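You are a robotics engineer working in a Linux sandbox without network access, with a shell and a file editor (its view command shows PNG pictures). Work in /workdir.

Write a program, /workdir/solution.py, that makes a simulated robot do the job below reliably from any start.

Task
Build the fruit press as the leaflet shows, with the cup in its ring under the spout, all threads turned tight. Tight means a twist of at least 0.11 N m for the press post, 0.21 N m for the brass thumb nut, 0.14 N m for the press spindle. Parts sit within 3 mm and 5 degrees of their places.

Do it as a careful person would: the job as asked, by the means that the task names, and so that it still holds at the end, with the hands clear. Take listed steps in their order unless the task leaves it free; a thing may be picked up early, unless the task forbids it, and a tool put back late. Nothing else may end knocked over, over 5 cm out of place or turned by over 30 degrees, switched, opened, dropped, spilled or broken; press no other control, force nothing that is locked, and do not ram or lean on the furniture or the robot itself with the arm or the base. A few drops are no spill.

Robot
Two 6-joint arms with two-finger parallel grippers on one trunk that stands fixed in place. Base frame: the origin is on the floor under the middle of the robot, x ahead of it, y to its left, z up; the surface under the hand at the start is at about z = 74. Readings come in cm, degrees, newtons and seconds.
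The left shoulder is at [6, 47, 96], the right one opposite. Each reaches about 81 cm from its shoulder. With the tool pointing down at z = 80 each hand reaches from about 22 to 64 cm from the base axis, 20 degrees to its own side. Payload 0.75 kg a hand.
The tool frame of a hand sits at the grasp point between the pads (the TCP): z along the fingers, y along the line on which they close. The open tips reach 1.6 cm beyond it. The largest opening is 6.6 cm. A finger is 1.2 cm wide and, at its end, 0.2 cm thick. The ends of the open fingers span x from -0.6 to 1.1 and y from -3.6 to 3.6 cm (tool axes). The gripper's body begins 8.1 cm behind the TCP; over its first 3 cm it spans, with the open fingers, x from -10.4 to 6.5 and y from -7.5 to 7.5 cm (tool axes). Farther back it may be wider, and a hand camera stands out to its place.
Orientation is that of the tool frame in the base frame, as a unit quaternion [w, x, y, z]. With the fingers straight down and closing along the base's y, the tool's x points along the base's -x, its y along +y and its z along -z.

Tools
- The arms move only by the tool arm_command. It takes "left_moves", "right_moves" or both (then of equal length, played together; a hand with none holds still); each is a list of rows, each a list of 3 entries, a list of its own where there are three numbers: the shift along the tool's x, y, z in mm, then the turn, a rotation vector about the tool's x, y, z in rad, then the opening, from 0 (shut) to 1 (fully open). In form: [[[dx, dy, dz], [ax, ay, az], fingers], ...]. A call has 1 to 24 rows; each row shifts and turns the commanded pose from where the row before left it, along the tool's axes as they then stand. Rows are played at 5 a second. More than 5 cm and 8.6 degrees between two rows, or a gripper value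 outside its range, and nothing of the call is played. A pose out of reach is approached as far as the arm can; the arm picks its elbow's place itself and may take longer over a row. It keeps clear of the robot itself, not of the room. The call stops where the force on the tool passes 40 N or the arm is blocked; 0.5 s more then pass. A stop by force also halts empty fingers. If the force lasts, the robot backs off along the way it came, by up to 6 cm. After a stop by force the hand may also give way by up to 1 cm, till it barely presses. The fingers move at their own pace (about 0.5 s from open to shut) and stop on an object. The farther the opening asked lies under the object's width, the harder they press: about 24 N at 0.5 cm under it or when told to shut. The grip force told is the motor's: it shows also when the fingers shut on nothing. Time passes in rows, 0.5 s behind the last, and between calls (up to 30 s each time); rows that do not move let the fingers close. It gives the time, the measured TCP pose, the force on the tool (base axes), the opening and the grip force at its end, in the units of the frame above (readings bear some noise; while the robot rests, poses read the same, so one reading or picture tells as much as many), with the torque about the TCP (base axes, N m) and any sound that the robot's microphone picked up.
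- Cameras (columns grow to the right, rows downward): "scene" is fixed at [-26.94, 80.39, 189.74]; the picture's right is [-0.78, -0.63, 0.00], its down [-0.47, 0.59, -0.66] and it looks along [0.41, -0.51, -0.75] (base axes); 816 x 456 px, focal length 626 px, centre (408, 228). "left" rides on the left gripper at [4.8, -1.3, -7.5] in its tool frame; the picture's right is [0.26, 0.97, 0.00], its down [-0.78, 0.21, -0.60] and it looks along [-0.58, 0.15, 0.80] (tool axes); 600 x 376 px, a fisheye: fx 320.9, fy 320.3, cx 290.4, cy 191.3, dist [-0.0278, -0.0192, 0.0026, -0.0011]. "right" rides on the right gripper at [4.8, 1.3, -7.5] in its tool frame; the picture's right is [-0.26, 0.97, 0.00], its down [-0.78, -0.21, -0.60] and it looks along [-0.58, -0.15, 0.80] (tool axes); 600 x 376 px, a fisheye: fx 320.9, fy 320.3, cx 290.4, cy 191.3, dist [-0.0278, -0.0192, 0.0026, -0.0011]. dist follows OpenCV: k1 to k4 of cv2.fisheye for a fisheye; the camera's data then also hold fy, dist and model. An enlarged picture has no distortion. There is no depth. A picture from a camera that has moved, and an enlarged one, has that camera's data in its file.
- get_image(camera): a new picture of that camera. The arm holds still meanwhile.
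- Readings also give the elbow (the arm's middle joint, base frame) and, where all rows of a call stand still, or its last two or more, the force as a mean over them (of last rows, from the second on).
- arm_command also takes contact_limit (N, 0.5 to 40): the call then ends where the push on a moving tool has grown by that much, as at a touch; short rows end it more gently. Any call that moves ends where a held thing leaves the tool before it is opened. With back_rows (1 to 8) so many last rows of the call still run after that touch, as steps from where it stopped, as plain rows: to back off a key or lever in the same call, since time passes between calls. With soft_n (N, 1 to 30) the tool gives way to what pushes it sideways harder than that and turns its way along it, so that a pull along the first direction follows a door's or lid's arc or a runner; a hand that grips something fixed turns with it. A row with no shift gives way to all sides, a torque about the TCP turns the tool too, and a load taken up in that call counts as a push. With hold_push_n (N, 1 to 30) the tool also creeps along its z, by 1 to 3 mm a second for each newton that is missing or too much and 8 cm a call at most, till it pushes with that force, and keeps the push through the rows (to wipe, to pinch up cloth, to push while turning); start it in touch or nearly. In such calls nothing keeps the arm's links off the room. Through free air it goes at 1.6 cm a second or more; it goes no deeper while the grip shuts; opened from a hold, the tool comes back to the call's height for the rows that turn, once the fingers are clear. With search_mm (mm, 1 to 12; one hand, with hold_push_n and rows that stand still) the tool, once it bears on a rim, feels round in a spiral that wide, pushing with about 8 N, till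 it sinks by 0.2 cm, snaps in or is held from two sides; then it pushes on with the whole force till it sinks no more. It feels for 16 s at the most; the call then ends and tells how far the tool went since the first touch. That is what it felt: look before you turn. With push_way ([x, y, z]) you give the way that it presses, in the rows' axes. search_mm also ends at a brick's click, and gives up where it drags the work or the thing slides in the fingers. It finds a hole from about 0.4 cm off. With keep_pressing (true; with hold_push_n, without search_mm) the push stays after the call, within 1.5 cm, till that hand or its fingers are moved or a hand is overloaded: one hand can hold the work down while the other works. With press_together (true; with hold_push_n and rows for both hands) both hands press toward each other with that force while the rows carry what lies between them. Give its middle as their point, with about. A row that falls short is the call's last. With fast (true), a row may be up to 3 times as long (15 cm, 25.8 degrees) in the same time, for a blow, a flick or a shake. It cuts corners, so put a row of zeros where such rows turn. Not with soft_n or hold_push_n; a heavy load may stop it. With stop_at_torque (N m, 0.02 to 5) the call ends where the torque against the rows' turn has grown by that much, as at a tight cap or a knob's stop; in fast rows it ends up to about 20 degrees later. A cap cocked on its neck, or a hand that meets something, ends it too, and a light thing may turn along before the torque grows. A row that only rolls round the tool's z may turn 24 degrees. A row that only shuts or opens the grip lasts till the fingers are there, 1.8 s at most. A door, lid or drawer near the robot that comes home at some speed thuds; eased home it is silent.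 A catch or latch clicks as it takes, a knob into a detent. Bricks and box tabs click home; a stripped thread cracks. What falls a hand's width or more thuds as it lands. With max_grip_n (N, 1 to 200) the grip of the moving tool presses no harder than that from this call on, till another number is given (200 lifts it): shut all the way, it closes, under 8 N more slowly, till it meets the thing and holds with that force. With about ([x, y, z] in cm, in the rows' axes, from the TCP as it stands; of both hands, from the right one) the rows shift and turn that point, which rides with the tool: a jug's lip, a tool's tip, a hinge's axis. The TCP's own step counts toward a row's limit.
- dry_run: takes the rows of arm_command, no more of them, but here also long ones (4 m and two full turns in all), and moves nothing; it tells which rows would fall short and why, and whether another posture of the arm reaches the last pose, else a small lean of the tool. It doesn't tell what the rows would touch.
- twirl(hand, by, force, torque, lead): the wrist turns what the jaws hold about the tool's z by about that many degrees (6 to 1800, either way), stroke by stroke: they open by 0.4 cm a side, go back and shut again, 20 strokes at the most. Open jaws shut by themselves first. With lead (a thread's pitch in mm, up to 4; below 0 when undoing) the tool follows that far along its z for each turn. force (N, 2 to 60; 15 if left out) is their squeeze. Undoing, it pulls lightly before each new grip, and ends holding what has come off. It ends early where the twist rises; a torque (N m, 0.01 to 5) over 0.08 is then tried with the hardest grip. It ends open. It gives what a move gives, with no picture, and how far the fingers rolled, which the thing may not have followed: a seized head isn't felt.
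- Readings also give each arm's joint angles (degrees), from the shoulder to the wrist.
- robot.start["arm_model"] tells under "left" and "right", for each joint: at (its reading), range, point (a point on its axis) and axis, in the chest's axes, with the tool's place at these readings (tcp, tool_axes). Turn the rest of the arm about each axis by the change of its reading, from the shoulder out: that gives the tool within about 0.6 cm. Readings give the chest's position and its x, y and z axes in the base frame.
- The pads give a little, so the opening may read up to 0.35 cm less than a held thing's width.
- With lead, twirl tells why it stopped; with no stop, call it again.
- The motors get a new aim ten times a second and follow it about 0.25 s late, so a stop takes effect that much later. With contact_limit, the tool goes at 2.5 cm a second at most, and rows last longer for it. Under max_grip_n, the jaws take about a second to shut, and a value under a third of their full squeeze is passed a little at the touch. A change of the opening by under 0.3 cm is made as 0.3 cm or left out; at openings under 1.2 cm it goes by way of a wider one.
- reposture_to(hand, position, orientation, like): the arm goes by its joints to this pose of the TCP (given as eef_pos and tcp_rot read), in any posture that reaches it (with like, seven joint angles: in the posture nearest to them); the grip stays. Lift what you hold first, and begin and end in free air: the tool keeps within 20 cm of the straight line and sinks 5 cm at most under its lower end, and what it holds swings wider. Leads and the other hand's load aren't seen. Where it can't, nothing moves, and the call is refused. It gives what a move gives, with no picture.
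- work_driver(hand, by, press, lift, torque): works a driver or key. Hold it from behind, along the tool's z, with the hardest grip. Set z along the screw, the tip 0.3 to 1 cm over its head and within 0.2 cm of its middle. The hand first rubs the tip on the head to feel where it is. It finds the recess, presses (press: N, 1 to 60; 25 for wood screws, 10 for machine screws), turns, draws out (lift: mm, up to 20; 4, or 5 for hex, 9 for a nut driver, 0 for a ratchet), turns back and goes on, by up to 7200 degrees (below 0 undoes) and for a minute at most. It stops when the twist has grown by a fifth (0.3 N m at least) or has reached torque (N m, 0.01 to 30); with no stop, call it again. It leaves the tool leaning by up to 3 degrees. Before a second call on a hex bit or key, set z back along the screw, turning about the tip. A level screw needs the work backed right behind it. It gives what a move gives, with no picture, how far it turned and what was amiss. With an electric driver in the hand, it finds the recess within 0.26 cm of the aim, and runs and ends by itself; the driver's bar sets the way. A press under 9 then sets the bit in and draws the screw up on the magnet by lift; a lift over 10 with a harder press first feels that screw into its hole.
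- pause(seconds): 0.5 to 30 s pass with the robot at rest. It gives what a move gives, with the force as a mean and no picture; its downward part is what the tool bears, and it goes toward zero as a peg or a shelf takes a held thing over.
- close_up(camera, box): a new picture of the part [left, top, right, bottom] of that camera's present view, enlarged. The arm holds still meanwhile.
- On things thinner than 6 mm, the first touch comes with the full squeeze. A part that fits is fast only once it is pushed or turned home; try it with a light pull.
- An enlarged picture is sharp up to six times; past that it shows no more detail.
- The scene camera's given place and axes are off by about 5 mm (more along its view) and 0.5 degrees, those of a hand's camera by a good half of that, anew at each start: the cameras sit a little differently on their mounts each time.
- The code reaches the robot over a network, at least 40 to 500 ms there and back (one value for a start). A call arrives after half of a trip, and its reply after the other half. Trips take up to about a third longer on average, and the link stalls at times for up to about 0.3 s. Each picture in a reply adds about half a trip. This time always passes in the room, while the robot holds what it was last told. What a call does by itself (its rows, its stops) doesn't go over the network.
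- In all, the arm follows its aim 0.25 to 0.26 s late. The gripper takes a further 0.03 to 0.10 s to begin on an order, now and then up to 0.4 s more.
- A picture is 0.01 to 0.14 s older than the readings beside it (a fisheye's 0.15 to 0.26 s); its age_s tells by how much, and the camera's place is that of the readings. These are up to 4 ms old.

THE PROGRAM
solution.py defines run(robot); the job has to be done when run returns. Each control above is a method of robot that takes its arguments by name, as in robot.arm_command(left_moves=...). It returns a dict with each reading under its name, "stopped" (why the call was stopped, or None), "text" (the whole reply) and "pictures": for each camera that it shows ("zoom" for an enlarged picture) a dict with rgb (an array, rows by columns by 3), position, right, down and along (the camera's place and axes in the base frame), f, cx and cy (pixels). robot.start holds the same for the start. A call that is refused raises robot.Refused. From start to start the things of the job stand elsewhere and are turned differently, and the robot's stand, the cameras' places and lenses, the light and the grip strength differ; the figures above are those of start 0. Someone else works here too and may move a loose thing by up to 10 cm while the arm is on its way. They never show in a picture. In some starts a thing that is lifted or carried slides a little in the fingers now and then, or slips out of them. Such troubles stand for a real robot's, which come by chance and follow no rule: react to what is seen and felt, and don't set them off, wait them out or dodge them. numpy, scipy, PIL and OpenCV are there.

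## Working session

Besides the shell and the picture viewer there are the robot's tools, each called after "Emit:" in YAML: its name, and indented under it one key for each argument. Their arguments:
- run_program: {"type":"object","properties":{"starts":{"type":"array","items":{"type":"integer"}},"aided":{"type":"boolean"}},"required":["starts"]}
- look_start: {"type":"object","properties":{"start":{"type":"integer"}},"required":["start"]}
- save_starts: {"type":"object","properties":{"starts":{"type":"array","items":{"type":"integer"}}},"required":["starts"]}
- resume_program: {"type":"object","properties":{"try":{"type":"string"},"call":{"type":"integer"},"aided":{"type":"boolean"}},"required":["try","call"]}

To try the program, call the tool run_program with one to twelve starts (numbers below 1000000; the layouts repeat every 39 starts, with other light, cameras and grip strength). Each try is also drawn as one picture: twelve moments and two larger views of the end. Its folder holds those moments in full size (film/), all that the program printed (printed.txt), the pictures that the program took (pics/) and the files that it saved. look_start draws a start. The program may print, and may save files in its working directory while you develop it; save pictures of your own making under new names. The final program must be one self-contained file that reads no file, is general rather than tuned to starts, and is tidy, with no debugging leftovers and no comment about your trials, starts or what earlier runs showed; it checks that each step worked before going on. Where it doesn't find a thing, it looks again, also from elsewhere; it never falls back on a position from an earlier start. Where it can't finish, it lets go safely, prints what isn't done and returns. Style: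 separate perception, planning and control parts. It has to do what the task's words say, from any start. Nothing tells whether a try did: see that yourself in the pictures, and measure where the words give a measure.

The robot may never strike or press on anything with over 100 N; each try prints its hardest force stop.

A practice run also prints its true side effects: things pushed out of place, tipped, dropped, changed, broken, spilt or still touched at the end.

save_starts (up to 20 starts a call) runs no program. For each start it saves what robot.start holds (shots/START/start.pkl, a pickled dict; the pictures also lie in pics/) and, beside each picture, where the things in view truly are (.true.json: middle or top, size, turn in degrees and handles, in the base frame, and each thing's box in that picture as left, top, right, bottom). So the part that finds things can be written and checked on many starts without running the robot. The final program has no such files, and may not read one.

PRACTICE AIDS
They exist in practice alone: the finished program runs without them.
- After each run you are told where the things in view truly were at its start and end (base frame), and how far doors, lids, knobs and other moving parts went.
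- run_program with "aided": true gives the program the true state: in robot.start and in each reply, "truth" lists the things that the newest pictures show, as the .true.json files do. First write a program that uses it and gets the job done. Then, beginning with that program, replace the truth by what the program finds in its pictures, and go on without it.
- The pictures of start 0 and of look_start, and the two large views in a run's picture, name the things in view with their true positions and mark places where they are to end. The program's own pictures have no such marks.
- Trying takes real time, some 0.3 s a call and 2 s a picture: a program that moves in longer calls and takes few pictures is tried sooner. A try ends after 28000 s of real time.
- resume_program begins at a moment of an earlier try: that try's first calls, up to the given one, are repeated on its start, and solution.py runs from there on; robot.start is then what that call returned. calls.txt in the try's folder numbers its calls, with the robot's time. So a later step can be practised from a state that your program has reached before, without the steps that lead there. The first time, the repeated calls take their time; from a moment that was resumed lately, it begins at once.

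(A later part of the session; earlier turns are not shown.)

```bash
cd /workdir; cat src/h_job.py | head -330
```

```text
# ======================================================================================================================
# The job
# ======================================================================================================================

SHORT_STROKE, FIRM_TWIST, CRANK_PUSH, ARM_FRICTION = 35, 0.24, 8.0, 10.0

# How far a part may be from where it was left.
IN_SEAT, ON_BOARD = spread([0.1, 0.1, 0.3], [2, 2, 3]), spread([0.25, 0.25, 0.05], [0.3, 0.3, 3])
ON_STUD, IN_BUSH = spread([0.03, 0.03, 0.3], [0.2, 0.2, 2]), spread([0.05, 0.05, 0.12], [0.7, 0.7, 10])

# Rounds of the first look: where, from the press, each hand's camera looks on its own side, where the scene's camera
# looks, and the least support of a finding that is followed up.
SURVEYS = [(((-12, 10), (14, 12), (14, 38), (-8, 46), (-6, 28)), ((28, -25),), FOUND),
           (((-14, 22), (4, 18), (22, 26), (6, 52), (-14, 56)), ((0, -42), (0, -10), (0, 22), (0, 50), (28, 10)), FAINT)]


class Job:
    def __init__(self, robot):
        start = robot.start
        self.robot = robot
        self.calibration = Calibration({hand: inv(tool_reading(start, hand)) @ Picture(start["pictures"][hand]).stated for hand in SIDES})
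        self.arms = {}
        self.arms.update({hand: Arm(robot, chain, self.arms) for hand, chain in self.calibration.chains.items()})
        self.world = World(self.calibration)
        self.eyes = Eyes(robot, self.world, self.arms)

    def other(self, arm):
        return self.arms[other_hand(arm.hand)]

    def nearest(self, place):
        return min(self.arms.values(), key=lambda arm: norm(arm.chain.stand[:3, 3] - place))

    @property
    def holder(self):
        return next((arm for arm in self.arms.values() if arm.load), None)

    def space(self, arm, opening=None, without=()):
        """The room that an arm has as things stand."""
        other, load = self.other(arm), arm.load and placed(arm.in_tool, arm.load.shape.solids)
        solids = self.world.obstacles(without) + other.solids + other.load_solids
        return Space(arm.chain, solids, max(arm.width, arm.opening) if opening is None else opening, load)

    def make_room(self, arm, postures):
        """Parks the other arm if it is in the way of some postures."""
        other = self.other(arm)
        if not other.load and Space(arm.chain, other.solids).clearance(postures).min() < 3:
            self.park(other)

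    def route(self, arm, joints, margin, keep=0.85):
        """A free way to a posture, if possible one that keeps the load upright; or None."""
        space = self.space(arm)
        path = space.route(arm.joints, joints, margin, arm.in_tool[:3, 2], keep) if arm.load else None
        return space.route(arm.joints, joints, margin, None, keep) if path is None else path

    def go(self, arm, joints, margin=2.5):
        """Takes an arm to a posture on a free way."""
        if np.isnan(joints).any():
            raise Stuck(f"the place is out of the {arm.hand} arm's reach")
        if np.abs(joints - arm.joints).max() < 0.01:
            return
        if not arm.in_step:
            arm.get_in_step()
        self.make_room(arm, joints[None])
        path = self.route(arm, joints, margin)
        if path is None and np.abs(joints - parking(arm.hand)).max() > 5:
            self.park(self.other(arm))
            path = self.route(arm, joints, margin)
        if path is None:
            path = self.route(arm, joints, margin, 0.3)
        if path is None:
            raise Stuck(f"no free way for the {arm.hand} arm")
        if not arm.follow(path, 0.8 if arm.load else 1.0):
            raise Stuck(f"the {arm.hand} arm was stopped on its way")

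    def park(self, arm):
        if np.abs(arm.joints - parking(arm.hand)).max() > 5:
            self.go(arm, parking(arm.hand))
            arm.get_in_step()

    def wake(self):
        """Brings both hands over the bench; one that starts by the wall or beyond it first climbs clear of it."""
        sure = self.eyes.overview(self.robot.start)
        for arm in self.arms.values():
            aside = arm.tool[1, 3] - self.world.press[1, 3]
            if aside > 45:
                if aside < 72 and arm.tool[2, 3] < WALL_TOP - 2:
                    arm.follow(np.linspace(arm.joints, arm.joints + [20, 0, 0, 0, 0, 0], 9), 0.5)
                arm.follow(way_up(arm.chain, arm.joints, WALL_TOP + 9), 0.5)
                arm.follow(np.linspace(arm.joints, np.where([1, 0, 0, 0, 0, 1], parking(arm.hand), arm.joints), 30))
            arm.follow(np.linspace(arm.joints, parking(arm.hand), 30))
            arm.get_in_step()
        if not sure:
            self.eyes.overview(self.robot.get_image(camera="scene"))

    def calibrate(self, arm):
        """Looks at the press from postures that differ as much as they can."""
        hand, calibration = arm.hand, self.calibration
        tried = [arm.joints]
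        while len(tried) < 15:
            count = sum(sighting.hand == hand for sighting in calibration.sightings)
            if count >= 7:
                return
            margin = 5.0 if count < 2 else 3.0
            postures, far = viewpoints(self.space(arm), moved(calibration.press, (-2, 0, 5)), (26, 32, 40), margin)
            novelty = norm((postures[:, None] - tried) * [2, 1.5, 1, 0.7, 1, 0.5], axis=2).min(1)
            downward = -arm.chain.tool(postures)[:, 2, 2]
            merit = np.minimum(novelty, 40 + 30 * count) - far - 0.12 * np.abs(postures - arm.joints).max(1)
            tried.append(postures[(merit + 100 * downward / (1 + count)).argmax()])
            self.go(arm, tried[-1], margin)
            self.eyes.sight_press(hand)
        raise Stuck(f"the {hand} camera does not find the press")

    def look_at(self, arm, target, distances, avoid=()):
        """Moves a camera to look down at a point, if it can from a place that differs from those to avoid."""
        postures, far = viewpoints(self.space(arm), target, distances)
        if len(postures):
            tools = arm.chain.tool(postures)
            merit = -150 * tools[:, 2, 2] - far - 0.15 * np.abs(postures - arm.joints).max(1)
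            for place in avoid:
                merit -= 6 * (15 - norm((tools @ arm.chain.mount)[:, :3, 3] - place, axis=1)).clip(0)
            self.go(arm, postures[merit.argmax()])
        return len(postures) > 0

    def scrutinise(self, part, frame):
        """The pose of a part as measured from two places close by, or None if it does not have about the given one."""
        middle, pictures = moved(frame, part.shape.middle), []
        arm = self.nearest(middle)
        for _ in range(2):
            if self.look_at(arm, middle, (17, 20, 24, 32), [picture.camera[:3, 3] for picture in pictures]):
                pictures.append(self.eyes.photograph(arm.hand, moved(frame, part.shape.corners), 0.25, [part]))
        return self.eyes.measure_loose(part, pictures, frame) if pictures else None

    def recognise(self, part, found, least):
        """The pose of a finding that has some least support, or None. A faint one has to bear a look from close by."""
        if found.support < least:
            return None
        return found.pose if found.support > FOUND else self.scrutinise(part, found.pose)

    def survey(self):
        """Calibrates both arms and finds all parts; for those that do not show at once, it looks from other places."""
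        world, pictures = self.world, []
        for arm in self.arms.values():
            self.calibrate(arm)
            self.park(arm)
        self.eyes.align_scene()
        for spots, overlooked, least in SURVEYS:
            for arm in self.arms.values():
                for x, y in spots:
                    if self.look_at(arm, moved(world.press, (x, y * SIDES[arm.hand], 2)), (40, 46)):
                        pictures.append(self.eyes.scan(arm.hand))
                self.park(arm)
            pictures += [self.eyes.overlook(moved(world.press, (x, y, 0)), 20) for x, y in overlooked]
            for part in world.loose:
                if part.pose is None:
                    world.put(part, self.recognise(part, self.eyes.search(part, pictures), FOUND if part is world.leaflet else least))
            unseen = [part for part in world.loose if part.pose is None and part is not world.leaflet]
            self.pictures = pictures
            if not unseen:
                world.surveyed = True
                return
        raise Stuck(f"the {unseen[0].name} is not found")

    def lost(self, part, sign):
        """Takes note that a part is not where it was thought to be, and gives the trouble to raise."""
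        self.world.lose(part, part.pose)
        return Stuck(f"the {part.name} has to be found again: {sign}")

    def find(self, part, target):
        """Looks for a missing part from several places: first about where it was last seen, then all over the bench."""
        world, near, pictures = self.world, moved(part.last_seen, part.shape.middle), []
        guesses = [frame for frame in (part.last_seen, part.taken_at, world.press @ target.seats[0], world.press @ target.home)
                   if frame is not None and norm(frame[:2, 3] - near[:2]) < 8]
        all_over = [moved(world.press, (x, y * side, 0)) for side in (1, -1) for x, y in SURVEYS[0][0]]
        for spots, about, least in (([near] * 2, near, FOUND), ([near], near, FAINT), (all_over, None, FAINT)):
            for x, y, _ in spots:
                spot = np.array([x, y, TABLE + 2])
                arm = self.nearest(spot)
                if self.look_at(arm, spot, (36, 42), [picture.camera[:3, 3] for picture in pictures]):
                    pictures.append(self.eyes.scan(arm.hand))
            seen = self.recognise(part, self.eyes.search(part, pictures, about, guesses), least) if pictures else None
            if seen is not None:
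                part.last_seen = None
                world.settle(part, seen, target)
                return
        raise Stuck(f"the {part.name} is not found")

    def study(self, part):
        """If a part has fallen or does not stand upright, measures it from close by, as it may lean on something."""
        seen = self.scrutinise(part, part.pose) if part.fallen or lean_of(part.pose) > 20 else part.pose
        if seen is None:
            raise self.lost(part, "it no longer lies where it did")
        part.pose = seen

    def close_on(self, arm, part, frame, grip):
        """From a little way back, shuts the fingers on a part that has some pose. Tells whether they hold it."""
        goal = frame @ grip.tool
        arm.line(goal @ shift(z=-1.8), 0.5)
        arm.approach(goal, -1.2 * goal[:3, 2], [(PAD_MIDDLE, 0, 1.0)], 0.2, 4)
        if arm.stopped:
            return False
        error = to_twist(inv(goal) @ arm.tool)
        arm.open_to(0)
        note("closed", part.name, width=arm.width, wanted=grip.width, error=error * [1, 1, 1, 57, 57, 57], grip=self.robot.last[arm.hand + "_gripper_force"])
        if not -0.45 < arm.width - grip.width < 0.25:
            return False
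        arm.load, arm.load_width, arm.in_tool = part, arm.width, inv(grip.tool @ from_twist(error * [1, 0, 1, 0, 1, 0]))
        return True

    def let_go(self, arm):
        arm.load = None
        if not arm.opening:
            arm.open_to(opening_for(arm.width + 0.1, RELEASE_GAP))
        arm.withdraw(2, 0.25)
        arm.withdraw(3, 0.5)

    def lift(self, arm, way):
        """Lifts a load out of its seat. Tells whether it came; one that binds is eased and then pulled straight up."""
        start = arm.tool
        for attempt in range(3):
            if attempt:
                arm.relax()
                arm.push((PAD_MIDDLE, 0, 1.0), (2 + 3 * attempt) * UP, arm.joints)
            arm.line(pose(way) @ start, 0.3, free=False)
            note("lifted", rise=(arm.tool - start)[:3, 3], force=arm.force)
            if (arm.tool - start)[2, 3] > way[2] - 1.2:
                return True
        arm.line(start, 0.3, free=False)
        return False

    def pick_up(self, parts, target):
        """Takes one of some like parts. Gives the arm that holds it."""
        world = self.world
        self.study(parts[0])
        cost, hand, part, variant, grip, gap = plan_pick(world, parts, target)
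        if not np.isfinite(cost):
            raise Stuck(f"no hand can grip the {part.name}")
        note("pick", part.name, hand, cost=cost, gap=gap, width=grip.width, at=moved(grip.tool, (PAD_MIDDLE, 0, 1)), tilt=180 - lean_of(part.pose @ variant @ grip.tool))
        arm = self.arms[hand]
        arm.opening = opening_for(grip.width, gap)
        self.go(arm, arm.chain.joints_for(part.pose @ variant @ grip.tool @ shift(z=-5)))
        if not self.eyes.locate(hand, part):
            raise self.lost(part, "it is no longer where it was")
        if not self.close_on(arm, part, part.pose @ variant, grip):
            raise self.lost(part, "the fingers missed it")
        part.taken_at, part.fallen, in_press = part.pose, False, inv(world.press) @ part.pose
        world.take_out(part, None)
        by_seat = norm((in_press - target.seats[0])[:3, 3]) < 2.5
        if not self.lift(arm, world.press[:3, :3] @ target.way_out(in_press) if by_seat else LIFT * UP):
            part.pose = arm.load_pose
            self.let_go(arm)
            raise Stuck(f"the {part.name} binds in its seat")
        return arm

    def hand_over(self, giver, costs):
        """Passes a load to the other hand, whose grips have some costs. Tells whether that worked."""
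        taker, part, world = self.other(giver), giver.load, self.world
        met = meeting(giver.chain, taker.chain, giver.grip, part.shape, np.where(costs < AWKWARD - 1, costs, np.inf), world.obstacles())
        if not met:
            return False
        _, posture, grip = met
        note("hand over", part.name, cost=met[0], at=moved(grip.tool, (PAD_MIDDLE, 0, 1)))
        self.go(giver, posture)
        self.eyes.measure_load(giver, [self.eyes.photograph(giver.hand, moved(giver.load_pose, part.shape.corners))])
        taker.opening = opening_for(grip.width, TAKING_GAP)
        self.go(taker, taker.chain.joints_for(giver.load_pose @ grip.tool @ shift(z=-5)))
        seen = self.eyes.locate_load(taker, giver)
        taken = seen is not None and self.close_on(taker, part, seen, grip)
        self.let_go(giver if taken else taker)
        self.park(giver if taken else taker)
        return taken

    def set_down(self, arm, target=None):
        """Puts a load on a free spot, from where a target can be served if one is given."""
        part = arm.load
        spot = plan_rest(self.world, arm.chain, part, arm.grip, target)
        if spot is None and self.hand_over(arm, np.array([grip.cost for grip in part.shape.grips])):
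            arm = self.holder
            spot = plan_rest(self.world, arm.chain, part, arm.grip, target)
        if spot is None:
            raise Stuck(f"there is no place to set the {part.name} down")
        note("set down", part.name, at=(inv(self.world.press) @ spot)[:3, 3])
        self.go(arm, arm.chain.joints_for(shift(z=LIFT) @ spot @ inv(arm.in_tool)))
        arm.line(shift(z=-0.4) @ spot @ inv(arm.in_tool), 0.25, free=False)
        arm.relax()
        part.pose = pose((*arm.load_pose[:2, 3], spot[2, 3]), spot[:3, :3])
        self.let_go(arm)

    def choose_seat(self, arm, target):
        """The seat at which a hand can best let go of its load, turning the load's frame to suit; or None."""
        shape, world = arm.load.shape, self.world
        costs = putting_costs(arm.chain, world.obstacles(), shape, [arm.grip], target.within(world.press))[0]
        seat, way = np.unravel_index(costs.argmin(), costs.shape)
        note("seat", target.name, cost=costs.min(), seat=seat)
        if costs.min() > AWKWARD:
            return None
        arm.in_tool = arm.in_tool @ inv(shape.symmetries[way])
        return target.seats[seat]

    def attend(self, arm, joints, frame, shape, avoid=()):
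        """Before a hand goes to a posture, brings the other one's camera to watch a part that will then have a pose."""
        other, world = self.other(arm), self.world
        coming = arm.chain.solids(joints, arm.width)
        points = moved(frame, shape.corners + (shape.middle - shape.corners) * [0, 0, 0.1])
        points = np.vstack([points, *[points[points[:, 2] < points[:, 2].mean()]] * 2])
        space = Space(other.chain, world.obstacles() + arm.solids + arm.load_solids + coming + placed(frame, shape.solids))
        posture = side_view(space, other.joints, points, world.part_solids() + coming, arm.chain.camera(joints)[:3, 3],
                            arm.chain.tool(joints)[:3, 1], avoid)
        if posture is not None:
            self.go(other, posture)

    def look_at_seat(self, part, *frames):
        points = np.vstack([moved(frame, part.shape.corners) for frame in frames])
        return [self.eyes.at_press(hand, part, points) for hand in SIDES]

    def aim(self, arm, target, seat, avoid):
        """Brings a load to hover by its seat and measures it from two sides. Tells whether it hangs about as thought."""
        shape, press, thought = arm.load.shape, self.world.press, arm.in_tool
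        hover = press @ pose(target.way_out(seat)) @ seat
        posture = arm.chain.joints_for(hover @ inv(thought))
        self.attend(arm, posture, hover, shape, avoid)
        self.go(arm, posture)
        seen = self.eyes.measure_load(arm, self.look_at_seat(arm.load, arm.load_pose, press @ seat))
        return seen and gap_between(thought, arm.in_tool)[1] < 7

    def askew(self, arm, seat):
        """Looks whether a load has tipped or slid in the fingers instead of going onto its stud."""
        self.eyes.measure_load(arm, self.look_at_seat(arm.load, arm.load_pose))
        off = inv(self.world.press @ seat) @ arm.load_pose
        note("on stud", off=to_twist(off)[:3], lean=lean_of(off))
        return norm(off[:2, 3]) > 0.2 or off[2, 3] > 0.2 or lean_of(off) > 5
```

```bash
cd /workdir; cat src/h_job.py | tail -n +331
```

```text
    def put_in(self, arm, target, seat):
        """Feeds a load into its seat. Tells whether it went in; if not, it is drawn out again or was not tried."""
        press, corners, floor = self.world.press, arm.load.shape.corners, seat[2, 3]

        def tool_at(height):
            return press @ shift(z=height - floor) @ seat @ inv(arm.in_tool)

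        def height():
            return (inv(press) @ arm.load_pose)[2, 3]

        lead = seat @ standing(0, 0, -0.3, -np.linspace(0, target.lead_in, 10)[1:])
        if target.lead_in:
            postures = arm.chain.joints_for(press @ lead @ inv(arm.in_tool))
            if joint_room(postures).min() < 2.5:
                return False
            self.make_room(arm, postures)
        if height() > target.mouth + 2:
            arm.line(tool_at(target.mouth + 1.1), 0.3)
        above = 0.3 if target.thread else 0.05
        foot = moved(arm.in_tool, corners[corners[:, 2] < 0.5])
        arm.approach(tool_at(target.mouth + above), 0.8 * UP, foot, target.play, loose=UP, sunk=above + 0.35)
        lag, entered = np.clip(height() - target.mouth - above, 0, 0.8), max(target.mouth - 0.3, (target.mouth + floor) / 2)
        for goal in (target.mouth - 0.75, floor - 0.25, floor - 0.7):
            if goal < target.mouth - 0.7:
                arm.line(tool_at(goal - lag) @ arm.bias, 0.22, free=False)
                note("pushed", goal=goal - floor, lag=lag, at=to_twist(inv(press @ seat) @ arm.load_pose) * [1, 1, 1, 57, 57, 57], force=arm.force)
                if height() > entered or height() < floor + 0.15:
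                    break
        if not target.seats[0][2, 3] - 0.35 < height() < min(floor + 0.3, entered) or (target.on_stud and self.askew(arm, seat)):
            arm.line(tool_at(target.mouth + target.hover[2]), 0.25, free=False)
            return False
        if target.lead_in:
            arm.venture(press @ shift(z=-lag) @ lead @ inv(arm.in_tool) @ arm.bias, 0.35, free=False)
            note("led in", at=to_twist(inv(press @ seat) @ arm.load_pose) * [1, 1, 1, 57, 57, 57], force=arm.force, torque=arm.torque)
        arm.relax()
        return True

    def slide_in(self, arm, target, seat):
        """Sets a load down short of its seat and slides it there. Tells whether it got there; if not, it is drawn back."""
        press = self.world.press
        goal, back = press @ shift(z=-0.1) @ seat @ inv(arm.in_tool), press[:3, :3] @ (target.hover * [1, 1, 0])
        arm.line(pose(back) @ goal, 0.25, free=False)
        arm.line(pose(back / 3) @ goal, 0.25, free=False)
        off = arm.approach(goal, back / 3, [arm.in_tool[:3, 3]], target.play, loose=UP)
        note("slid", at=to_twist(inv(self.world.press @ seat) @ arm.load_pose) * [1, 1, 1, 57, 57, 57], force=arm.force)
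        if off > 0.2:
            arm.line(pose(back) @ goal, 0.25, free=False)
        return off <= 0.2

    def inspect(self, arm, part, doubt):
        """Measures a part that this hand has let go of in the press, and checks that it sits in its place."""
        world, target = self.world, part.target
        for attempt in range(2):
            self.attend(arm, arm.joints, part.pose, part.shape, [self.other(arm).eye] * attempt)
            pictures = self.look_at_seat(part, part.pose)
            seen = self.eyes.measure(part, pictures, world.press @ part.seat, [doubt, 9 * doubt])
            if seen is not None:
                note("placed", part.name, off=to_twist(inv(world.press @ part.seat) @ seen) * [1, 1, 1, 57, 57, 57], at=(inv(world.press) @ seen)[:3, 3], yaw=yaw_of(inv(world.press) @ seen))
            if seen is not None and (attempt or target.holds(part.shape, inv(world.press) @ seen)):
                world.settle(part, seen, target)
                if not part.target:
                    raise Stuck(f"the {part.name} does not sit in its place")
                return
        raise self.lost(part, "it is not seen in its place")

    def fit_part(self, shape, target):
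        """Brings a part of some shape into its seat."""
        world, eyes = self.world, []
        for attempt in range(8):
            arm = self.holder or self.pick_up(world.supply(shape), target)
            part, seat = arm.load, self.choose_seat(arm, target)
            if seat is None or len(eyes) == 4:
                costs = putting_costs(self.other(arm).chain, world.obstacles(), shape, shape.grips, target.within(world.press))
                if len(eyes) == 4 or not self.hand_over(arm, costs.min((1, 2))):
                    self.set_down(arm, target)
                eyes = []
            elif self.aim(arm, target, seat, eyes[attempt % 2:]) and (self.slide_in if target.slides else self.put_in)(arm, target, seat):
                yaw = yaw_of(inv(world.press) @ arm.load_pose)
                world.build_in(part, standing(*seat[:3, 3], yaw) if target.thread else target.home, target)
                self.let_go(arm)
                self.inspect(arm, part, ON_BOARD if target.slides else IN_SEAT)
                return
            else:
                eyes.append(self.other(arm).eye)
        raise Stuck(f"the {target.name} does not go in")

    def stroke(self, arm, sweep, part, degrees, steps=1, **options):
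        """Grips a part, turns it by up to some degrees, and swings back open.

        Gives the turn, and the greatest twist at the ends of the steps in which it was made."""
        thread, bearings = part.target.thread, sweep.bearings[:1 + round(degrees / 5)]
        frames = self.world.press @ part.seat @ shift(z=thread.pitch * (bearings - bearings[0]) / 360)
        tools, twists = sweep.tools(frames, bearings), []
        arm.open_to(0)
        if not -0.45 < arm.width - thread.hold.width < 0.25:
            raise self.lost(part, "the fingers that were to turn it missed it")
        for piece in np.array_split(tools[1:], min(steps, len(tools) - 1)):
            through = arm.trace(piece, 1.3 if degrees > SHORT_STROKE else 0.7, free=False, **options)
            twists.append(arm.torque[2])
            if not through:
                break
        reached = gap_between(tools, arm.tool)[1].argmin()
        note("stroke", turned=bearings[0] - bearings[reached], width=arm.width, twist=np.array(twists), off=to_twist(inv(tools[reached]) @ arm.tool)[:3], true=tr(self.robot, 'press post' if thread is POST_THREAD else 'brass thumb nut'))
        arm.opening = opening_for(thread.hold.width, SWEEP_GAP)
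        if not through or steps > 1:
            arm.open_to(arm.opening)
        if not through:
            arm.get_in_step()
        arm.trace(sweep.tools(frames[reached], bearings[reached::-1]), 1.3)
        return bearings[0] - bearings[reached], max(twists)

    def screw_home(self, part, target):
        """Turns a post or a nut, which sits on its thread, down till it is tight.

        Long strokes take it most of the way. In short ones the fingers, which hold more than the twist that is asked
        for, slip on it without being thrown off. The last stroke goes in steps, to read the twist. The more often a
        part has been turned, the less it counts that it still seems a little high."""
        thread, world, home = target.thread, self.world, target.home
        ends = [world.press @ target.seats[0], world.press @ home]
        sweeps = [plan_sweep(arm.chain, world.obstacles([part]), ends, thread.hold) for arm in self.arms.values()]
        if not any(sweeps):
            raise Stuck(f"no hand can turn the {target.name}")
        sweep = max(sweep for sweep in sweeps if sweep)
        arm = self.arms[sweep.hand]
        note("sweep", sweep.hand, tilt=sweep.tilt, span=np.ptp(sweep.bearings))

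        def seat_with(left):
            return home @ shift(z=thread.pitch * left / 360)

        for attempt in range(4):
            left = np.clip(360 * (part.seat[2, 3] - home[2, 3]) / thread.pitch, 0, 360 * thread.turns)
            long_strokes = attempt < 2 and left > 450
            self.make_room(arm, arm.chain.joints_for(sweep.tools(ends[0], sweep.bearings)))
            arm.opening = opening_for(thread.hold.width, SWEEP_GAP)
            world.build_in(part, seat_with(left), target)
            first = sweep.tools(part.pose, sweep.bearings[0])
            self.go(arm, arm.chain.joints_for(first @ shift(z=-2)))
            arm.line(first, 0.4)
            due, twists = left - 240 if long_strokes else min(1.3 * left + 120, 700), [0, 0]
            while due > 20 and min(twists[-2:]) < FIRM_TWIST:
                if long_strokes:
                    turned, twist = self.stroke(arm, sweep, part, due, stop_at_torque=0.27)
                    due = due if turned > min(due, np.ptp(sweep.bearings)) - 30 else 0
                else:
                    turned, twist = self.stroke(arm, sweep, part, SHORT_STROKE)
                due, left, twists = due - max(turned, 20), max(0, left - turned), twists + [twist]
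                world.build_in(part, seat_with(left), target)
            twist = 0 if long_strokes else self.stroke(arm, sweep, part, SHORT_STROKE, 7)[1]
            self.let_go(arm)
            self.inspect(arm, part, ON_STUD)
            if part.seat[2, 3] < home[2, 3] + thread.leeway + 0.06 * attempt and twist > 1.25 * thread.twist:
                return
        raise Stuck(f"the {target.name} does not get tight")

    def lean_on(self, arm, crank, foot):
        """Pushes ever harder, square to a bar that has stopped. Tells whether it stands firm.

        The reading of a push holds the joints' friction as far as the push runs along the arm."""
        angle = crank.angle_of(arm.tool, foot)
        for ahead in (-14, 5):
            arm.line(crank.tools(foot, angle + ahead), 0.35, free=False)
        posture, angle = arm.joints, crank.angle_of(arm.tool, foot)
        way, touch = crank.way_at(angle), moved(arm.tool, crank.finger)
        along = abs(way @ turn("z", crank.bearing)[:3, 0])
        needed, felt = CRANK_PUSH + ARM_FRICTION * along, 0
        for force in np.arange(3, 20 + 8 * along, 2):
            arm.push(crank.finger, force * (way - 0.35 * UP), posture)
            slide = moved(arm.tool, crank.finger) - touch
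            note("lean", force=force, F=-arm.force @ way, need=needed, went=slide @ way, slide=slide, read=arm.force, radius=norm((moved(arm.tool, crank.finger) - foot)[:2]))
            if norm(slide[:2]) > 1.5 or slide[2] > 0.7:
                break
            felt = max(felt, -arm.force @ way)
            if arm.stopped or felt > needed:
                break
        arm.relax()
        return felt > needed - 2

    def push_round(self, arm, crank, foot, start, closing):
        """Makes one stroke of a crank, in small steps if the spindle is closing on the ram. Tells whether it stood firm."""
        step = 10 if closing else 30
        for angle in np.arange(start, crank.span, step):
            goal = min(angle + step, crank.span)
            arm.trace(crank.tools(foot, np.linspace(angle, goal, 4)[1:]), 0.35, free=False)
            reached = crank.angle_of(arm.tool, foot)
            note("push", angle=int(reached), lag=goal - reached, up=(arm.tool - crank.tools(foot, goal))[2, 3], F=-arm.force @ crank.way_at(reached), radius=norm((moved(arm.tool, crank.finger) - foot)[:2]))
            if arm.stopped:
                arm.get_in_step()
            elif goal - reached < (13 if closing else 24) and -arm.force @ crank.way_at(reached) < CRANK_PUSH + ARM_FRICTION:
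                continue
            return self.lean_on(arm, crank, foot)
        return False

    def crank_home(self, part, target):
        """Pushes the spindle's bar round, half a turn at a time, till the spindle bears hard on the ram."""
        world, pitch = self.world, target.thread.pitch
        ends = [(world.press @ seat)[:3, 3] for seat in (target.seats[0], target.home)]
        cranks = [plan_crank(arm.chain, world.obstacles([part]), *ends) for arm in self.arms.values()]
        if not any(cranks):
            raise Stuck(f"no hand can turn the {target.name}")
        crank = max(crank for crank in cranks if crank)
        arm = self.arms[crank.hand]
        note("crank", crank)
        for _ in range(2 * target.thread.turns + 6):
            arm.opening, foot = 0, part.pose[:3, 3]
            start = crank.entry(arm.chain, part.pose)[0]
            bar = start + (crank.first - yaw_of(part.pose) - start) % 180
            self.make_room(arm, arm.chain.joints_for(crank.tools(foot, np.linspace(start, crank.span, 6))))
            self.go(arm, arm.chain.joints_for(crank.HOP @ crank.tools(foot, start)), 1.0)
            arm.line(crank.tools(foot, start), 0.4, free=False)
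            firm = self.push_round(arm, crank, foot, start, part.seat[2, 3] < target.home[2, 3] + 0.5)
            reached = crank.angle_of(arm.tool, foot)
            if not arm.in_step:
                arm.get_in_step()
            arm.line(crank.tools(foot, reached - 8), 0.35, free=False)
            arm.line(crank.HOP @ crank.tools(foot, reached - 8), 0.4)
            turned = max(0, reached + crank.AHEAD - bar)
            world.build_in(part, part.seat @ standing(0, 0, -pitch * turned / 360, -turned), target)
            self.inspect(arm, part, IN_BUSH)
            if firm and part.seat[2, 3] < target.home[2, 3] + target.thread.leeway:
                arm.opening = FULL_OPENING / 2
                return
        raise Stuck(f"the {target.name} does not get tight")

    def fetch_early(self, part, target):
        """Moves a part from behind the press to the front, if the press would bar the way to it once it is built."""
        world = self.world
        if part in world.missing:
            self.find(part, target)
        if not self.holder and moved(inv(world.press) @ part.pose, part.shape.middle)[0] > 0:
            self.study(part)
            if barred_later(world, part, target):
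                self.pick_up([part], target)
        if self.holder:
            self.set_down(self.holder, target)

    def install(self, shape, target):
        """Does one step of the leaflet, or what is left of it."""
        for part in self.world.missing:
            self.find(part, target)
        if not self.world.seated(target):
            self.fit_part(shape, target)
        if target.thread:
            (self.screw_home if target.on_stud else self.crank_home)(self.world.seated(target), target)

    def free_hands(self):
        """After some trouble, takes the push off both arms and draws empty hands back from what they are at."""
        for arm in self.arms.values():
            if not arm.in_step:
                arm.get_in_step()
            if not arm.load and (not arm.opening or self.space(arm).clearance(arm.joints[None])[0] < 1):
                arm.relax()
                self.let_go(arm)

    def persist(self, work, *details, attempts=6):
        """Does some work, and after each trouble gets the hands free and takes it up again."""
        for attempt in range(attempts):
            try:
                if attempt:
                    self.free_hands()
                return work(*details)
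            except (Stuck, self.robot.Refused) as trouble:
                if isinstance(trouble, Slipped):
                    self.world.lose(trouble.part, trouble.frame)
                if attempt == attempts - 1:
                    raise Stuck(trouble) from trouble
                print(f"Again: {trouble}.")
                note("trouble", trouble)

    def stand_clear(self):
        """Sets down whatever a hand still holds and takes both hands away from the press."""
        for arm in self.arms.values():
            if arm.load:
                self.set_down(arm)
        for arm in self.arms.values():
            self.park(arm)


def run(robot):
    job, steps = Job(robot), list(STEPS)
    try:
        job.persist(job.wake, attempts=2)
        job.persist(job.survey, attempts=3)
        job.persist(job.fetch_early, job.world.spindle, SPINDLE_TARGET)
        job.persist(job.fetch_early, job.world.cup, CUP_TARGET)
        while steps:
            job.persist(job.install, *steps[0])
            steps.pop(0)
    except Stuck as trouble:
        print(f"Not done, since {trouble}: {', '.join(target.name for _, target in steps)}.")
    try:
        job.persist(job.stand_clear, attempts=3)
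    except Stuck as trouble:
        print(f"The hands are not clear of the work, since {trouble}.")
```

```bash
cd /workdir; cat src/e_scene.py
```

```text
# ======================================================================================================================
# Perception: what is where
# ======================================================================================================================

class Part:
    """A thing of the job. It stands free at a pose, or has a seat in a rack or the press, or is held in a hand.

    If it is missing, it has only the pose at which it was last seen; if it had been in a hand, it may have fallen."""

    def __init__(self, name, shape):
        self.name, self.shape = name, shape
        self.pose = self.rack = self.seat = self.target = self.taken_at = self.last_seen = None
        self.fallen = False

    @property
    def solids(self):
        return [] if self.pose is None else placed(self.pose, self.shape.solids)


class Top(namedtuple("Top", "level low high")):
    """A level area, between its lowest and highest corner."""

    def has(self, place):
        return (self.low < place[:2]).all() and (place[:2] < self.high).all()

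    def around(self, place, within):
        return self._replace(low=np.maximum(self.low, place[:2] - within), high=np.minimum(self.high, place[:2] + within))


class World:
    """All that is known about the bench."""

    def __init__(self, calibration):
        self.calibration = calibration
        self.base = Part("base", BASE)
        self.stave_rack, self.post_rack = Part("stave rack", STAVE_RACK), Part("post rack", POST_RACK)
        self.staves = self._racked("stave", STAVE, self.stave_rack, STAVE_SEATS)
        self.posts = self._racked("post", POST, self.post_rack, POST_SEATS)
        self.nuts = self._racked("nut", NUT, self.post_rack, NUT_SEATS)
        self.hoop, self.ram, self.yoke = Part("hoop", HOOP), Part("ram", RAM), Part("yoke", YOKE)
        self.spindle, self.cup, self.leaflet = Part("spindle", SPINDLE), Part("cup", CUP), Part("leaflet", LEAFLET)
        self.loose = [self.stave_rack, self.post_rack, self.hoop, self.ram, self.yoke, self.cup, self.leaflet, self.spindle]
        self.parts = [self.base, *self.loose, *self.staves, *self.posts, *self.nuts]
        self.surveyed = False

    @staticmethod
    def _racked(name, shape, rack, seats):
        parts = [Part(f"{name} {k + 1}", shape) for k in range(len(seats))]
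        for part, seat in zip(parts, seats):
            part.rack, part.seat = rack, seat
        return parts

    @property
    def press(self):
        return self.calibration.press

    def contents(self, rack):
        return [part for part in self.parts if part.rack is rack]

    def shape_of(self, part, without=None):
        """A part's shape with whatever stands in it."""
        return part.shape.joined([(inner.shape, inner.seat) for inner in self.contents(part) if inner is not without])

    def put(self, part, frame):
        part.pose = frame
        for inner in self.contents(part):
            inner.pose = None if frame is None else frame @ inner.seat

    def build_in(self, part, seat, target):
        part.rack, part.seat, part.pose, part.target = self.base, seat, self.press @ seat, target

    def take_out(self, part, frame):
        """Takes note that a part is in no seat, but has this pose."""
        part.rack = part.seat = part.target = None
        self.put(part, frame)

    def settle(self, part, frame, target):
        """Takes note of where a part is seen, in its place or not."""
        self.take_out(part, frame)
        if target.holds(part.shape, inv(self.press) @ frame):
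            self.build_in(part, inv(self.press) @ frame, target)

    def lose(self, part, frame):
        part.last_seen, part.fallen = frame, part.taken_at is not None
        self.take_out(part, None)

    @property
    def missing(self):
        return [part for part in self.parts if part.last_seen is not None]

    def seated(self, target):
        return next((part for part in self.parts if part.target is target), None)

    def supply(self, shape):
        """The parts of a shape that are still to be built in; one that has come out of its rack goes first."""
        parts = [part for part in self.parts if part.shape is shape and not part.target]
        return [part for part in parts if not part.rack][:1] or parts

    def has_twin(self, part, frame):
        """Whether another part of the same shape already fills much of the room that a part would take at a pose."""
        twins = Solids([solid for other in self.parts if other.shape is part.shape and other is not part for solid in other.solids])
        return np.mean(twins.clearance(moved(frame, balls_in(part.shape.solids)[:, :3])[:, None], 0, 1) < 0.3) > 0.3

    def vacancy(self, part, rest=np.eye(4)):
        """The test whether a part, in one of its rests, could be at a pose without being deep in another part."""
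        others, balls = Solids(self.part_solids([part, *self.contents(part)])), balls_in(placed(rest, self.shape_of(part).solids))
        return lambda frame: (others.clearance(moved(frame, balls[:, :3])[None], balls[:, 3], 1)[0] > -1.3
                              and not self.has_twin(part, frame @ rest))

    def part_solids(self, without=()):
        self.put(self.base, self.press)
        return [solid for part in self.parts if part not in without for solid in part.solids]

    def tops(self):
        """The level tops on which loose parts may rest, the bench first."""
        middle = self.press[:2, 3]
        tops = [Top(TABLE, middle - [25, 63], middle + [40, 63]), Top(TABLE + BOARD_TOP, middle - [19, 17], middle + [13, 17])]
        if self.surveyed:
            racks = [corners_of(rack.solids[0]) for rack in (self.stave_rack, self.post_rack)]
            tops += [Top(rack[:, 2].max(), rack[:, :2].min(0) - 2, rack[:, :2].max(0) + 2) for rack in racks]
            tops.append(Top(TABLE + SLOT_TOP, middle - 10, middle + 10))
        return tops

    def grounded(self, shape, frame, eye):
        """A measured pose, moved along the line of sight onto a top that it seems to be just over or under."""
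        balls = balls_in(shape.solids)
        lows = moved(frame, balls[:, :3]) - np.outer(balls[:, 3], UP)
        low, sight = lows[lows[:, 2].argmin()], eye - moved(frame, shape.middle)
        rises = [top.level - low[2] for top in self.tops() if top.has(low) and abs(top.level - low[2]) < 0.6]
        return pose(sight / sight[2] * min(rises, key=abs, default=max(0, TABLE - low[2]))) @ frame

    def obstacles(self, without=()):
        """Everything that an arm has to keep off, with all the room that parts not yet found might fill."""
        x, y = self.press[:2, 3]
        solids = room_solids(self.press) + self.part_solids(without)
        solids += [tube(17, (0, 14), frame=standing(*part.last_seen[:2, 3], TABLE)) for part in self.missing]
        if not self.surveyed:
            solids.append(block((0, 200), both(200), (0, TABLE + 17)))
        if self.leaflet.pose is None:
            solids.append(block((x + 17, 200), (y - 60, y + 5), (0, TABLE + 27)))
        return solids


Finding = namedtuple("Finding", "pose support share")
NOTHING = Finding(np.eye(4), 0.0, 0.0)
LEAFLET_YAWS = np.arange(-40, 41, 2.0)
UPRIGHT, LYING = spread([0.6, 0.6, 0.12], [0.3, 0.3, 3]), spread([0.6, 0.6, 0.5], [10, 6, 4])
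LEANING = spread([0.8, 0.8, 0.5], [11, 11, 4])

# The support at which a part counts as found, and at which a likeness is worth a closer look.
FOUND, FAINT = 0.42, 0.22

# How far a load may be from where the fingers took it, ever wider: its slide, its lean toward a pad and its swing.
LOAD_DOUBTS = (0.25, 1.2, 3), (0.3, 1.2, 7), (0.6, 3, 14), (0.8, 5, 25)


def footprint(picture, top):
    """The middle and half sizes of the piece of a top that a picture shows, or None."""
    cells = np.stack(grid(*(np.arange(top.low[i], top.high[i] + 1, 2.0) for i in (0, 1)), top.level + 2), 1)
    cells = cells[picture.shows(np.eye(4), cells), :2]
    return ((cells.min(0) + cells.max(0)) / 2, np.ptp(cells, axis=0) / 2 + 3) if len(cells) > 12 else None


def finding_in(picture, shape, guess, doubt):
    """How well a shape, fitted near a guess, agrees with the edges and colours of one picture."""
    fit = fit_shape([picture], shape, guess, doubt)
    share = fit.seen / len(shape.edges)
    colour = min(colour_shares(picture, shape, fit.pose).values(), default=0)
    return Finding(fit.pose, fit.support * min(1, 0.2 + colour), share * (fit.seen >= 20))


def confirmed(pictures, shape, guess, doubt):
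    """Fits a shape in each picture by itself, as the cameras' poses disagree a little, and blends what they find."""
    findings = [finding_in(picture, shape, guess, doubt) for picture in pictures]
    supports, shares = np.array([finding[1:] for finding in findings]).T
    weights = shares * supports ** 4 + 1e-9
    twist = weights @ to_twist(inv(guess) @ np.array([finding.pose for finding in findings])) / weights.sum()
    return Finding(guess @ from_twist(twist), shares ** 2 @ supports / ((shares ** 2).sum() + 0.02), shares.sum())


def find_shape(pictures, shape, tops, vacant=lambda frame: True, doubt=UPRIGHT, yaws=None):
    """The vacant pose on one of some tops at which a shape agrees best with some pictures."""
    leads, spots = [], np.array([point for _, point in shape.spots])
    for picture, top in itertools.product(pictures, tops):
        area = footprint(picture, top)
        leads += [(score, frame, picture) for score, frame in (likely_places(picture, shape, area, yaws, top.level) if area else ())
                  if top.has(frame[:3, 3]) and picture.shows(frame, spots).mean() > 0.25 and vacant(frame)]
    findings = [finding_in(picture, shape, guess, doubt) for _, guess, picture in sorted(leads, key=lambda lead: -lead[0])[:10]]
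    distinct = []
    for finding in sorted(findings, key=lambda finding: -finding.support * finding.share / (finding.share + 0.1)):
        if len(distinct) < 3 and all(norm(finding.pose[:3, 3] - other[:3, 3]) > 1.5 for other in distinct):
            distinct.append(finding.pose)
    return max((confirmed(pictures, shape, guess, doubt) for guess in distinct), key=lambda found: found.support, default=NOTHING)


class Eyes:
    """Takes pictures with the hands' cameras and keeps the calibration and the world up to date with them."""

    def __init__(self, robot, world, arms):
        self.robot, self.world, self.arms, self.calibration = robot, world, arms, world.calibration
        self.zoom = Zoom(robot.start["pictures"]["left"])
        self.scene = self.press_in_scene = None

    def _aim(self, picture, without=()):
        """Gives a picture its camera's true pose and all that may hide something from it, but for some parts."""
        without = [inner for part in without for inner in (part, *self.world.contents(part))]
        if picture.anchored is None:
            picture.camera = self.arms[picture.hand].chain.camera(picture.joints)
        else:
            picture.camera = self.world.press @ picture.anchored
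        picture.hiders = picture.robot_solids + room_solids(self.world.press)[1:2] + self.world.part_solids(without)
        picture.hiders += [solid for part, solids in picture.loads if part not in without for solid in solids]
        return picture

    def photograph(self, hand, points, margin=0.04, without=()):
        """An enlarged picture that holds some points."""
        arm, mount = self.arms[hand], self.arms[hand].chain.mount
        box = self.zoom.box_for(moved(inv(arm.tool @ mount), points), margin)
        picture = Picture(self.robot.close_up(camera=hand, box=box)["pictures"]["zoom"])
        picture.hand, picture.joints, picture.anchored = hand, arm.joints, None
        for sign in (1, -1):
            picture.cover(moved(inv(mount), finger_corners(arm.width, sign, (1.7, -4.4, -5.6))), 0.012 * picture.focal)
        picture.robot_solids = [solid for other in self.arms.values() if other is not arm
                                for solid in other.solids]
        picture.loads = [(other.load, other.load_solids) for other in self.arms.values() if other.load]
        return self._aim(picture, without)

    def _from_scene(self, data):
        """A picture of the scene camera, with the arms covered up."""
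        picture = Picture(data)
        for solid in (solid for arm in self.arms.values() for solid in arm.solids):
            picture.cover(moved(inv(picture.camera), corners_of(solid)), 1)
        picture.hand, picture.robot_solids, picture.loads = "scene", [], []
        return picture

    def overview(self, reply):
        """Finds the press roughly in the picture of the scene camera. Tells whether that worked."""
        self.scene = self._from_scene(reply["pictures"]["scene"])
        found = find_shape([self.scene], BASE, [Top(TABLE, (25, -25), (72, 35))], doubt=spread([1, 1, 0.3], [0.4, 0.4, 3]),
                           yaws=np.arange(-20, 21, 4.0))
        if found.support > 0.25:
            self.calibration.expect(found.pose[:2, 3], 2.0 if found.support > 0.55 else 4.0)
        return found.support > 0.55

    def align_scene(self):
        """Measures where the scene camera takes the press to be, once the press's true place is known."""
        self.press_in_scene = press = self.world.press
        fit = fit_shape([self.overlook(press[:3, 3], 18)], BASE, press, spread([1.5, 1.5, 0.7], [0.4, 0.4, 1]))
        note("scene", support=fit.support, err=to_twist(inv(press) @ fit.pose))
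        if fit.support > 0.5:
            self.press_in_scene = fit.pose

    def overlook(self, place, within):
        """An enlarged piece of the scene camera's view that shows the bench round a place."""
        points = corners_of(block(both(within), both(within), (0, within), standing(*place[:2], TABLE)))
        pixels = self.scene.pixels(moved(inv(self.scene.stated), points)).clip(0, self.scene.size).astype(int)
        box = [*pixels.min(0).tolist(), *pixels.max(0).tolist()]
        picture = self._from_scene(self.robot.close_up(camera="scene", box=box)["pictures"]["zoom"])
        picture.anchored = inv(self.press_in_scene) @ picture.stated
        return picture

    def sight_press(self, hand):
        """Looks at the press and calibrates with it. Tells whether it was seen."""
        calibration, arm = self.calibration, self.arms[hand]
        doubt = calibration.doubt(hand, arm.joints)
        off = math.sqrt(np.trace(doubt[:3, :3])) + 10 * math.sqrt(np.trace(doubt[3:, 3:]))
        corners = [corners_of(solid) for solid in BASE.solids if off > 0.3 or solid[0][2, 3] > 2]
        picture = self.photograph(hand, moved(calibration.press, np.vstack(corners)), 0.02 + min(0.3, off / 50), [self.world.base])
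        fit = fit_shape([picture], BASE, calibration.press, 2 * doubt)
        if fit.support < 0.7 and off > 0.25:
            area, yaws = (calibration.press[:3, 3], min(30, 3 + 2 * off)), yaw_of(calibration.press) + np.arange(-9, 10, 3.0)
            leads = [lead for lift in (-3, -1.5, 0, 1.5, 3) for lead in likely_places(picture, BASE, area, yaws, TABLE + lift, 0.4, 2)]
            fits = [fit_shape([picture], BASE, guess, spread(1, 3)) for _, guess in sorted(leads, key=lambda lead: -lead[0])[:3]]
            fit = max([fit, *fits], key=lambda fit: fit.support * (fit.seen >= 60))
        note("press", hand, off=off, support=fit.support, seen=fit.seen, err=to_twist(inv(calibration.press) @ fit.pose) * [1, 1, 1, 57, 57, 57], show=(picture, BASE, fit.pose), quiet=off < 0.3 and fit.support > 0.7)
        if fit.seen < 60 or fit.support < (0.7 if off > 0.25 else 0.55):
            return False
        calibration.add(hand, arm.joints, inv(picture.camera) @ fit.pose, fit.information)
        return True

    def at_press(self, hand, part, points):
        """A close picture of a part by the press, its camera anchored to the rest of the press as it shows there."""
        world, picture = self.world, self.photograph(hand, points, 0.15, [self.world.base])
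        shape, doubt = world.shape_of(world.base, part), self.calibration.doubt(hand, picture.joints)
        picture.hiders += part.solids
        fit = fit_shape([picture], shape, world.press, 3 * doubt)
        note("anchor", hand, support=fit.support, seen=fit.seen, err=to_twist(inv(world.press) @ fit.pose) * [1, 1, 1, 57, 57, 57], show=(picture, shape, fit.pose))
        if fit.seen >= 40 and fit.support > 0.45:
            seen = inv(picture.camera) @ fit.pose
            if fit.support > 0.6:
                self.calibration.add(hand, picture.joints, seen, fit.information)
            picture.anchored = inv(seen)
        return picture

    def measure(self, part, pictures, guess, doubts):
        """The pose of a part that is about where it is guessed to be, or None. A wider doubt has to pay off."""
        pictures, fit = [self._aim(picture, [part]) for picture in pictures], None
        for doubt in doubts:
            if fit is None or fit.support < 0.75:
                wider = fit_shape(pictures, part.shape, guess, doubt)
                fit = wider if fit is None or (wider.support > fit.support + 0.05 and wider.seen > 0.7 * fit.seen) else fit
        for picture in pictures:
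            note("measure", part.name, picture.hand, support=fit.support, seen=fit.seen, err=to_twist(inv(guess) @ fit.pose) * [1, 1, 1, 57, 57, 57], show=(picture, part.shape, fit.pose))
        return fit.pose if fit.seen >= 12 and fit.support > part.shape.least_support else None

    def measure_loose(self, part, pictures, guess):
        """The pose of a loose part that lies roughly as guessed, or None.

        The pictures' cameras disagree a little, so each picture judges the result by itself."""
        shape, pictures = part.shape, [self._aim(picture, [part]) for picture in pictures]

        def fitted(shown, start, shifts, degrees):
            return fit_shape(shown, shape, start, spread_about(start, pose(moved(start, shape.middle)), shifts, degrees))

        rough = max((fitted(pictures, guess @ slide, 0.7, 7) for slide in shape.slides), key=lambda fit: fit.support * fit.seen ** 0.25)
        frame = fitted(pictures, rough.pose, 0.3, 4).pose
        supports, counts = np.array([fitted([picture], frame, 0.1, 0.5)[2:] for picture in pictures]).T
        note("loose", part.name, supports=supports, counts=counts, err=to_twist(inv(guess) @ frame) * [1, 1, 1, 57, 57, 57], lean=lean_of(frame), show=(pictures[-1], shape, frame))
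        if counts.sum() < 12 or np.average(supports, weights=counts) < shape.least_support:
            return None
        return self.world.grounded(shape, frame, pictures[0].camera[:3, 3])

    def measure_load(self, arm, pictures):
        """Measures how a hand holds its load. Tells whether the load was seen."""
        pads = arm.tool @ shift(PAD_MIDDLE, 0, 1.0)
        for guess in arm.load_pose @ arm.load.shape.slides:
            seen = self.measure(arm.load, pictures, guess, [spread_about(guess, pads, [slide, 0.1, slide], [lean, swing, 1.2])
                                                            for slide, lean, swing in LOAD_DOUBTS])
            if seen is not None:
                arm.in_tool = inv(arm.tool) @ seen
                return True
        return False

    def locate(self, hand, part):
        """Looks closely at a part, and at the rack that it stands in. Tells whether it is still about there."""
        world = self.world
        picture = self.photograph(hand, moved(part.pose, part.shape.corners), 0.25 if part.rack else 0.1)
        if part.rack:
            stages = [(part.rack, world.shape_of(part.rack), [0.6, 0.6, 0.12], [0.3, 0.3, 3]),
                      (part, part.shape, [0.1, 0.1, 0.05], [1.5, 1.5, 2])]
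        elif lean_of(part.pose) < 20:
            stages = [(part, part.shape, [0.6, 0.6, 0.12], [1, 1, 3])]
        else:
            stages = [(part, part.shape, [0.4, 0.4, 0.08], [1, 1, 3])]
        for seen, shape, shifts, degrees in stages:
            doubt = spread_about(seen.pose, pose(moved(seen.pose, seen.shape.middle)), shifts, degrees)
            fit = fit_shape([self._aim(picture, [seen])], shape, seen.pose, doubt)
            note("locate", seen.name, support=fit.support, colour=colour_shares(picture, seen.shape, fit.pose, 4).get(seen.shape.telltale, 1), seen=fit.seen, err=to_twist(inv(seen.pose) @ fit.pose) * [1, 1, 1, 57, 57, 57], show=(picture, shape, fit.pose))
            telltale = colour_shares(picture, seen.shape, fit.pose, 4).get(seen.shape.telltale, 1) if lean_of(fit.pose) < 45 else 1
            if fit.seen < 12 or fit.support < seen.shape.least_support - 0.05 or telltale < 0.5:
                return False
            world.put(seen, fit.pose)
        return True

    def locate_load(self, arm, holder):
        """The pose at which one hand's camera sees the other hand's load, or None."""
        guess, part = holder.load_pose, holder.load
        picture = self.photograph(arm.hand, moved(guess, part.shape.corners), 0.1)
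        return self.measure(part, [picture], guess, [spread_about(guess, holder.tool, shifts, degrees)
                                                     for shifts, degrees in ((0.3, 2), (0.5, 5))])

    def scan(self, hand):
        """A wide picture of what lies beyond the fingers."""
        return self.photograph(hand, moved(self.arms[hand].chain.camera(self.arms[hand].joints), [(-0.65, -1.1, 1), (0.65, 0.2, 1)]), 0)

    def search(self, part, pictures, near=None, guesses=()):
        """The best likeness of a loose part in some pictures: at a guessed pose, near a place or anywhere."""
        world = self.world
        tops = [top if near is None else top.around(near, 16) for top in world.tops()]
        pictures = [self._aim(picture, [part]) for picture in pictures]
        findings = [confirmed(pictures, part.shape, guess, spread([0.4, 0.4, 0.4], [2, 2, 3])) for guess in guesses]
        if part is world.spindle:
            findings.append(self._racked_spindle(pictures))
        else:
            findings += [find_shape(pictures, world.shape_of(part), tops if world.surveyed else tops[:1], world.vacancy(part), doubt,
                                    LEAFLET_YAWS if part is world.leaflet else None) for doubt in (UPRIGHT, LEANING)[:1 + part.fallen]]
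        rests = [(rest, 1.0) for rest in part.shape.rests if world.surveyed or part is world.spindle]
        for rest, weight in rests + [(rest, 0.85) for rest in part.shape.overturns if part.fallen]:
            found = find_shape(pictures, part.shape.laid(rest), tops, world.vacancy(part, rest), LYING)
            findings.append(Finding(found.pose @ rest, weight * found.support, found.share))
        note("search", part.name, supports=np.array([f.support for f in findings]))
        found = max((found for found in findings if not world.has_twin(part, found.pose)), key=lambda found: found.support, default=NOTHING)
        note("found", at=found.pose[:3, 3], yaw=yaw_of(found.pose), lean=lean_of(found.pose), show=(pictures[-1], part.shape, found.pose) if world.surveyed else None)
        return found

    def _racked_spindle(self, pictures):
        if self.world.post_rack.pose is None:
            return NOTHING
        upright, doubt = self.world.post_rack.pose @ SPINDLE_SEAT, spread([0.4, 0.4, 0.15], [1, 1, 10])
        picture = max(pictures, key=lambda picture: picture.shows(upright, SPINDLE.edges[:, :3]).sum())
        turned = [finding_in(picture, SPINDLE, upright @ turn("z", yaw), doubt) for yaw in range(0, 180, 20)]
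        return confirmed(pictures, SPINDLE, max(turned, key=lambda found: found.support).pose, doubt)
```

```bash
cd /workdir; grep -n "placed\|trouble\|stroke" runs/046_start248/notes.txt | grep -n "nut\|trouble" | head -40; cat runs/046_start248/printed.txt | tail -20
```

```text
13:349:[385] trouble the left arm was stopped on its way 
71:541:[709] placed nut 1 off=[ 0.02  0.01 -0.    0.07  0.24  0.  ] at=[ 0.02 10.81 20.53] yaw=-0.09
87:563:[791] placed nut 1 off=[ 0.04  0.01 -0.01 -0.1   0.1  -0.  ] at=[ 0.04 10.81 19.79] yaw=-0.00
99:580:[837] placed nut 1 off=[ 0.23  0.18 -0.06 -0.17 -0.29 -0.  ] at=[ 0.23 10.98 19.66] yaw=0.00
100:586:[839] placed nut 1 off=[ 0.21  0.2  -0.08  0.27 -0.11  0.  ] at=[ 0.21 11.   19.64] yaw=-0.00
101:587:[839] trouble the nut 1 does not sit in its place 
102:594:[850] trouble the nut 1 has left the fingers 
112:612:[899] placed nut 1 off=[ 0.23  0.19 -0.07  0.22 -0.33  0.  ] at=[ 0.23 10.99 19.64] yaw=-0.00
113:618:[901] placed nut 1 off=[ 0.24  0.21 -0.08  0.19 -0.41  0.  ] at=[ 0.24 11.01 19.64] yaw=-0.00
114:619:[901] trouble the nut 1 does not sit in its place 
115:628:[921] trouble the nut 1 binds in its seat 
116:631:[923] trouble the nut 1 has to be found again: it is no longer where it was 
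120:643:[949] placed nut 1 off=[ 0.21  0.16 -0.05  0.24 -0.08  0.  ] at=[ 0.21 10.96 19.67] yaw=-0.00
121:649:[951] placed nut 1 off=[ 0.22  0.14 -0.05  0.06 -0.41 -0.  ] at=[ 0.22 10.94 19.67] yaw=-0.00
survey 148; s54 39; s18 28; s-18 56; s-54 71; s-90 43; s-126 43; s-162 38; s162 30; s126 36; s90 23; hoop 33; ram 59;  STOP 385 arm was blocked; comma; 
 FAIL leftpost 385 Again: the left arm was stopped on its way.
leftpost 274; rightpost 276; yoke 82; 
 FAIL leftnut 839 Again: the nut 1 does not sit in its place.
 STOP 850 held thing left tool; ; 
 FAIL leftnut 850 Again: the nut 1 has left the fingers.

 FAIL leftnut 901 Again: the nut 1 does not sit in its place.

 FAIL leftnut 921 Again: the nut 1 binds in its seat.

 FAIL leftnut 923 Again: the nut 1 has to be found again: it is no longer where it was.

 FAIL leftnut 951 Not done, since the nut 1 does not sit in its place: left nut, right nut, spindle, cup.

calls 955 cpu 93
```

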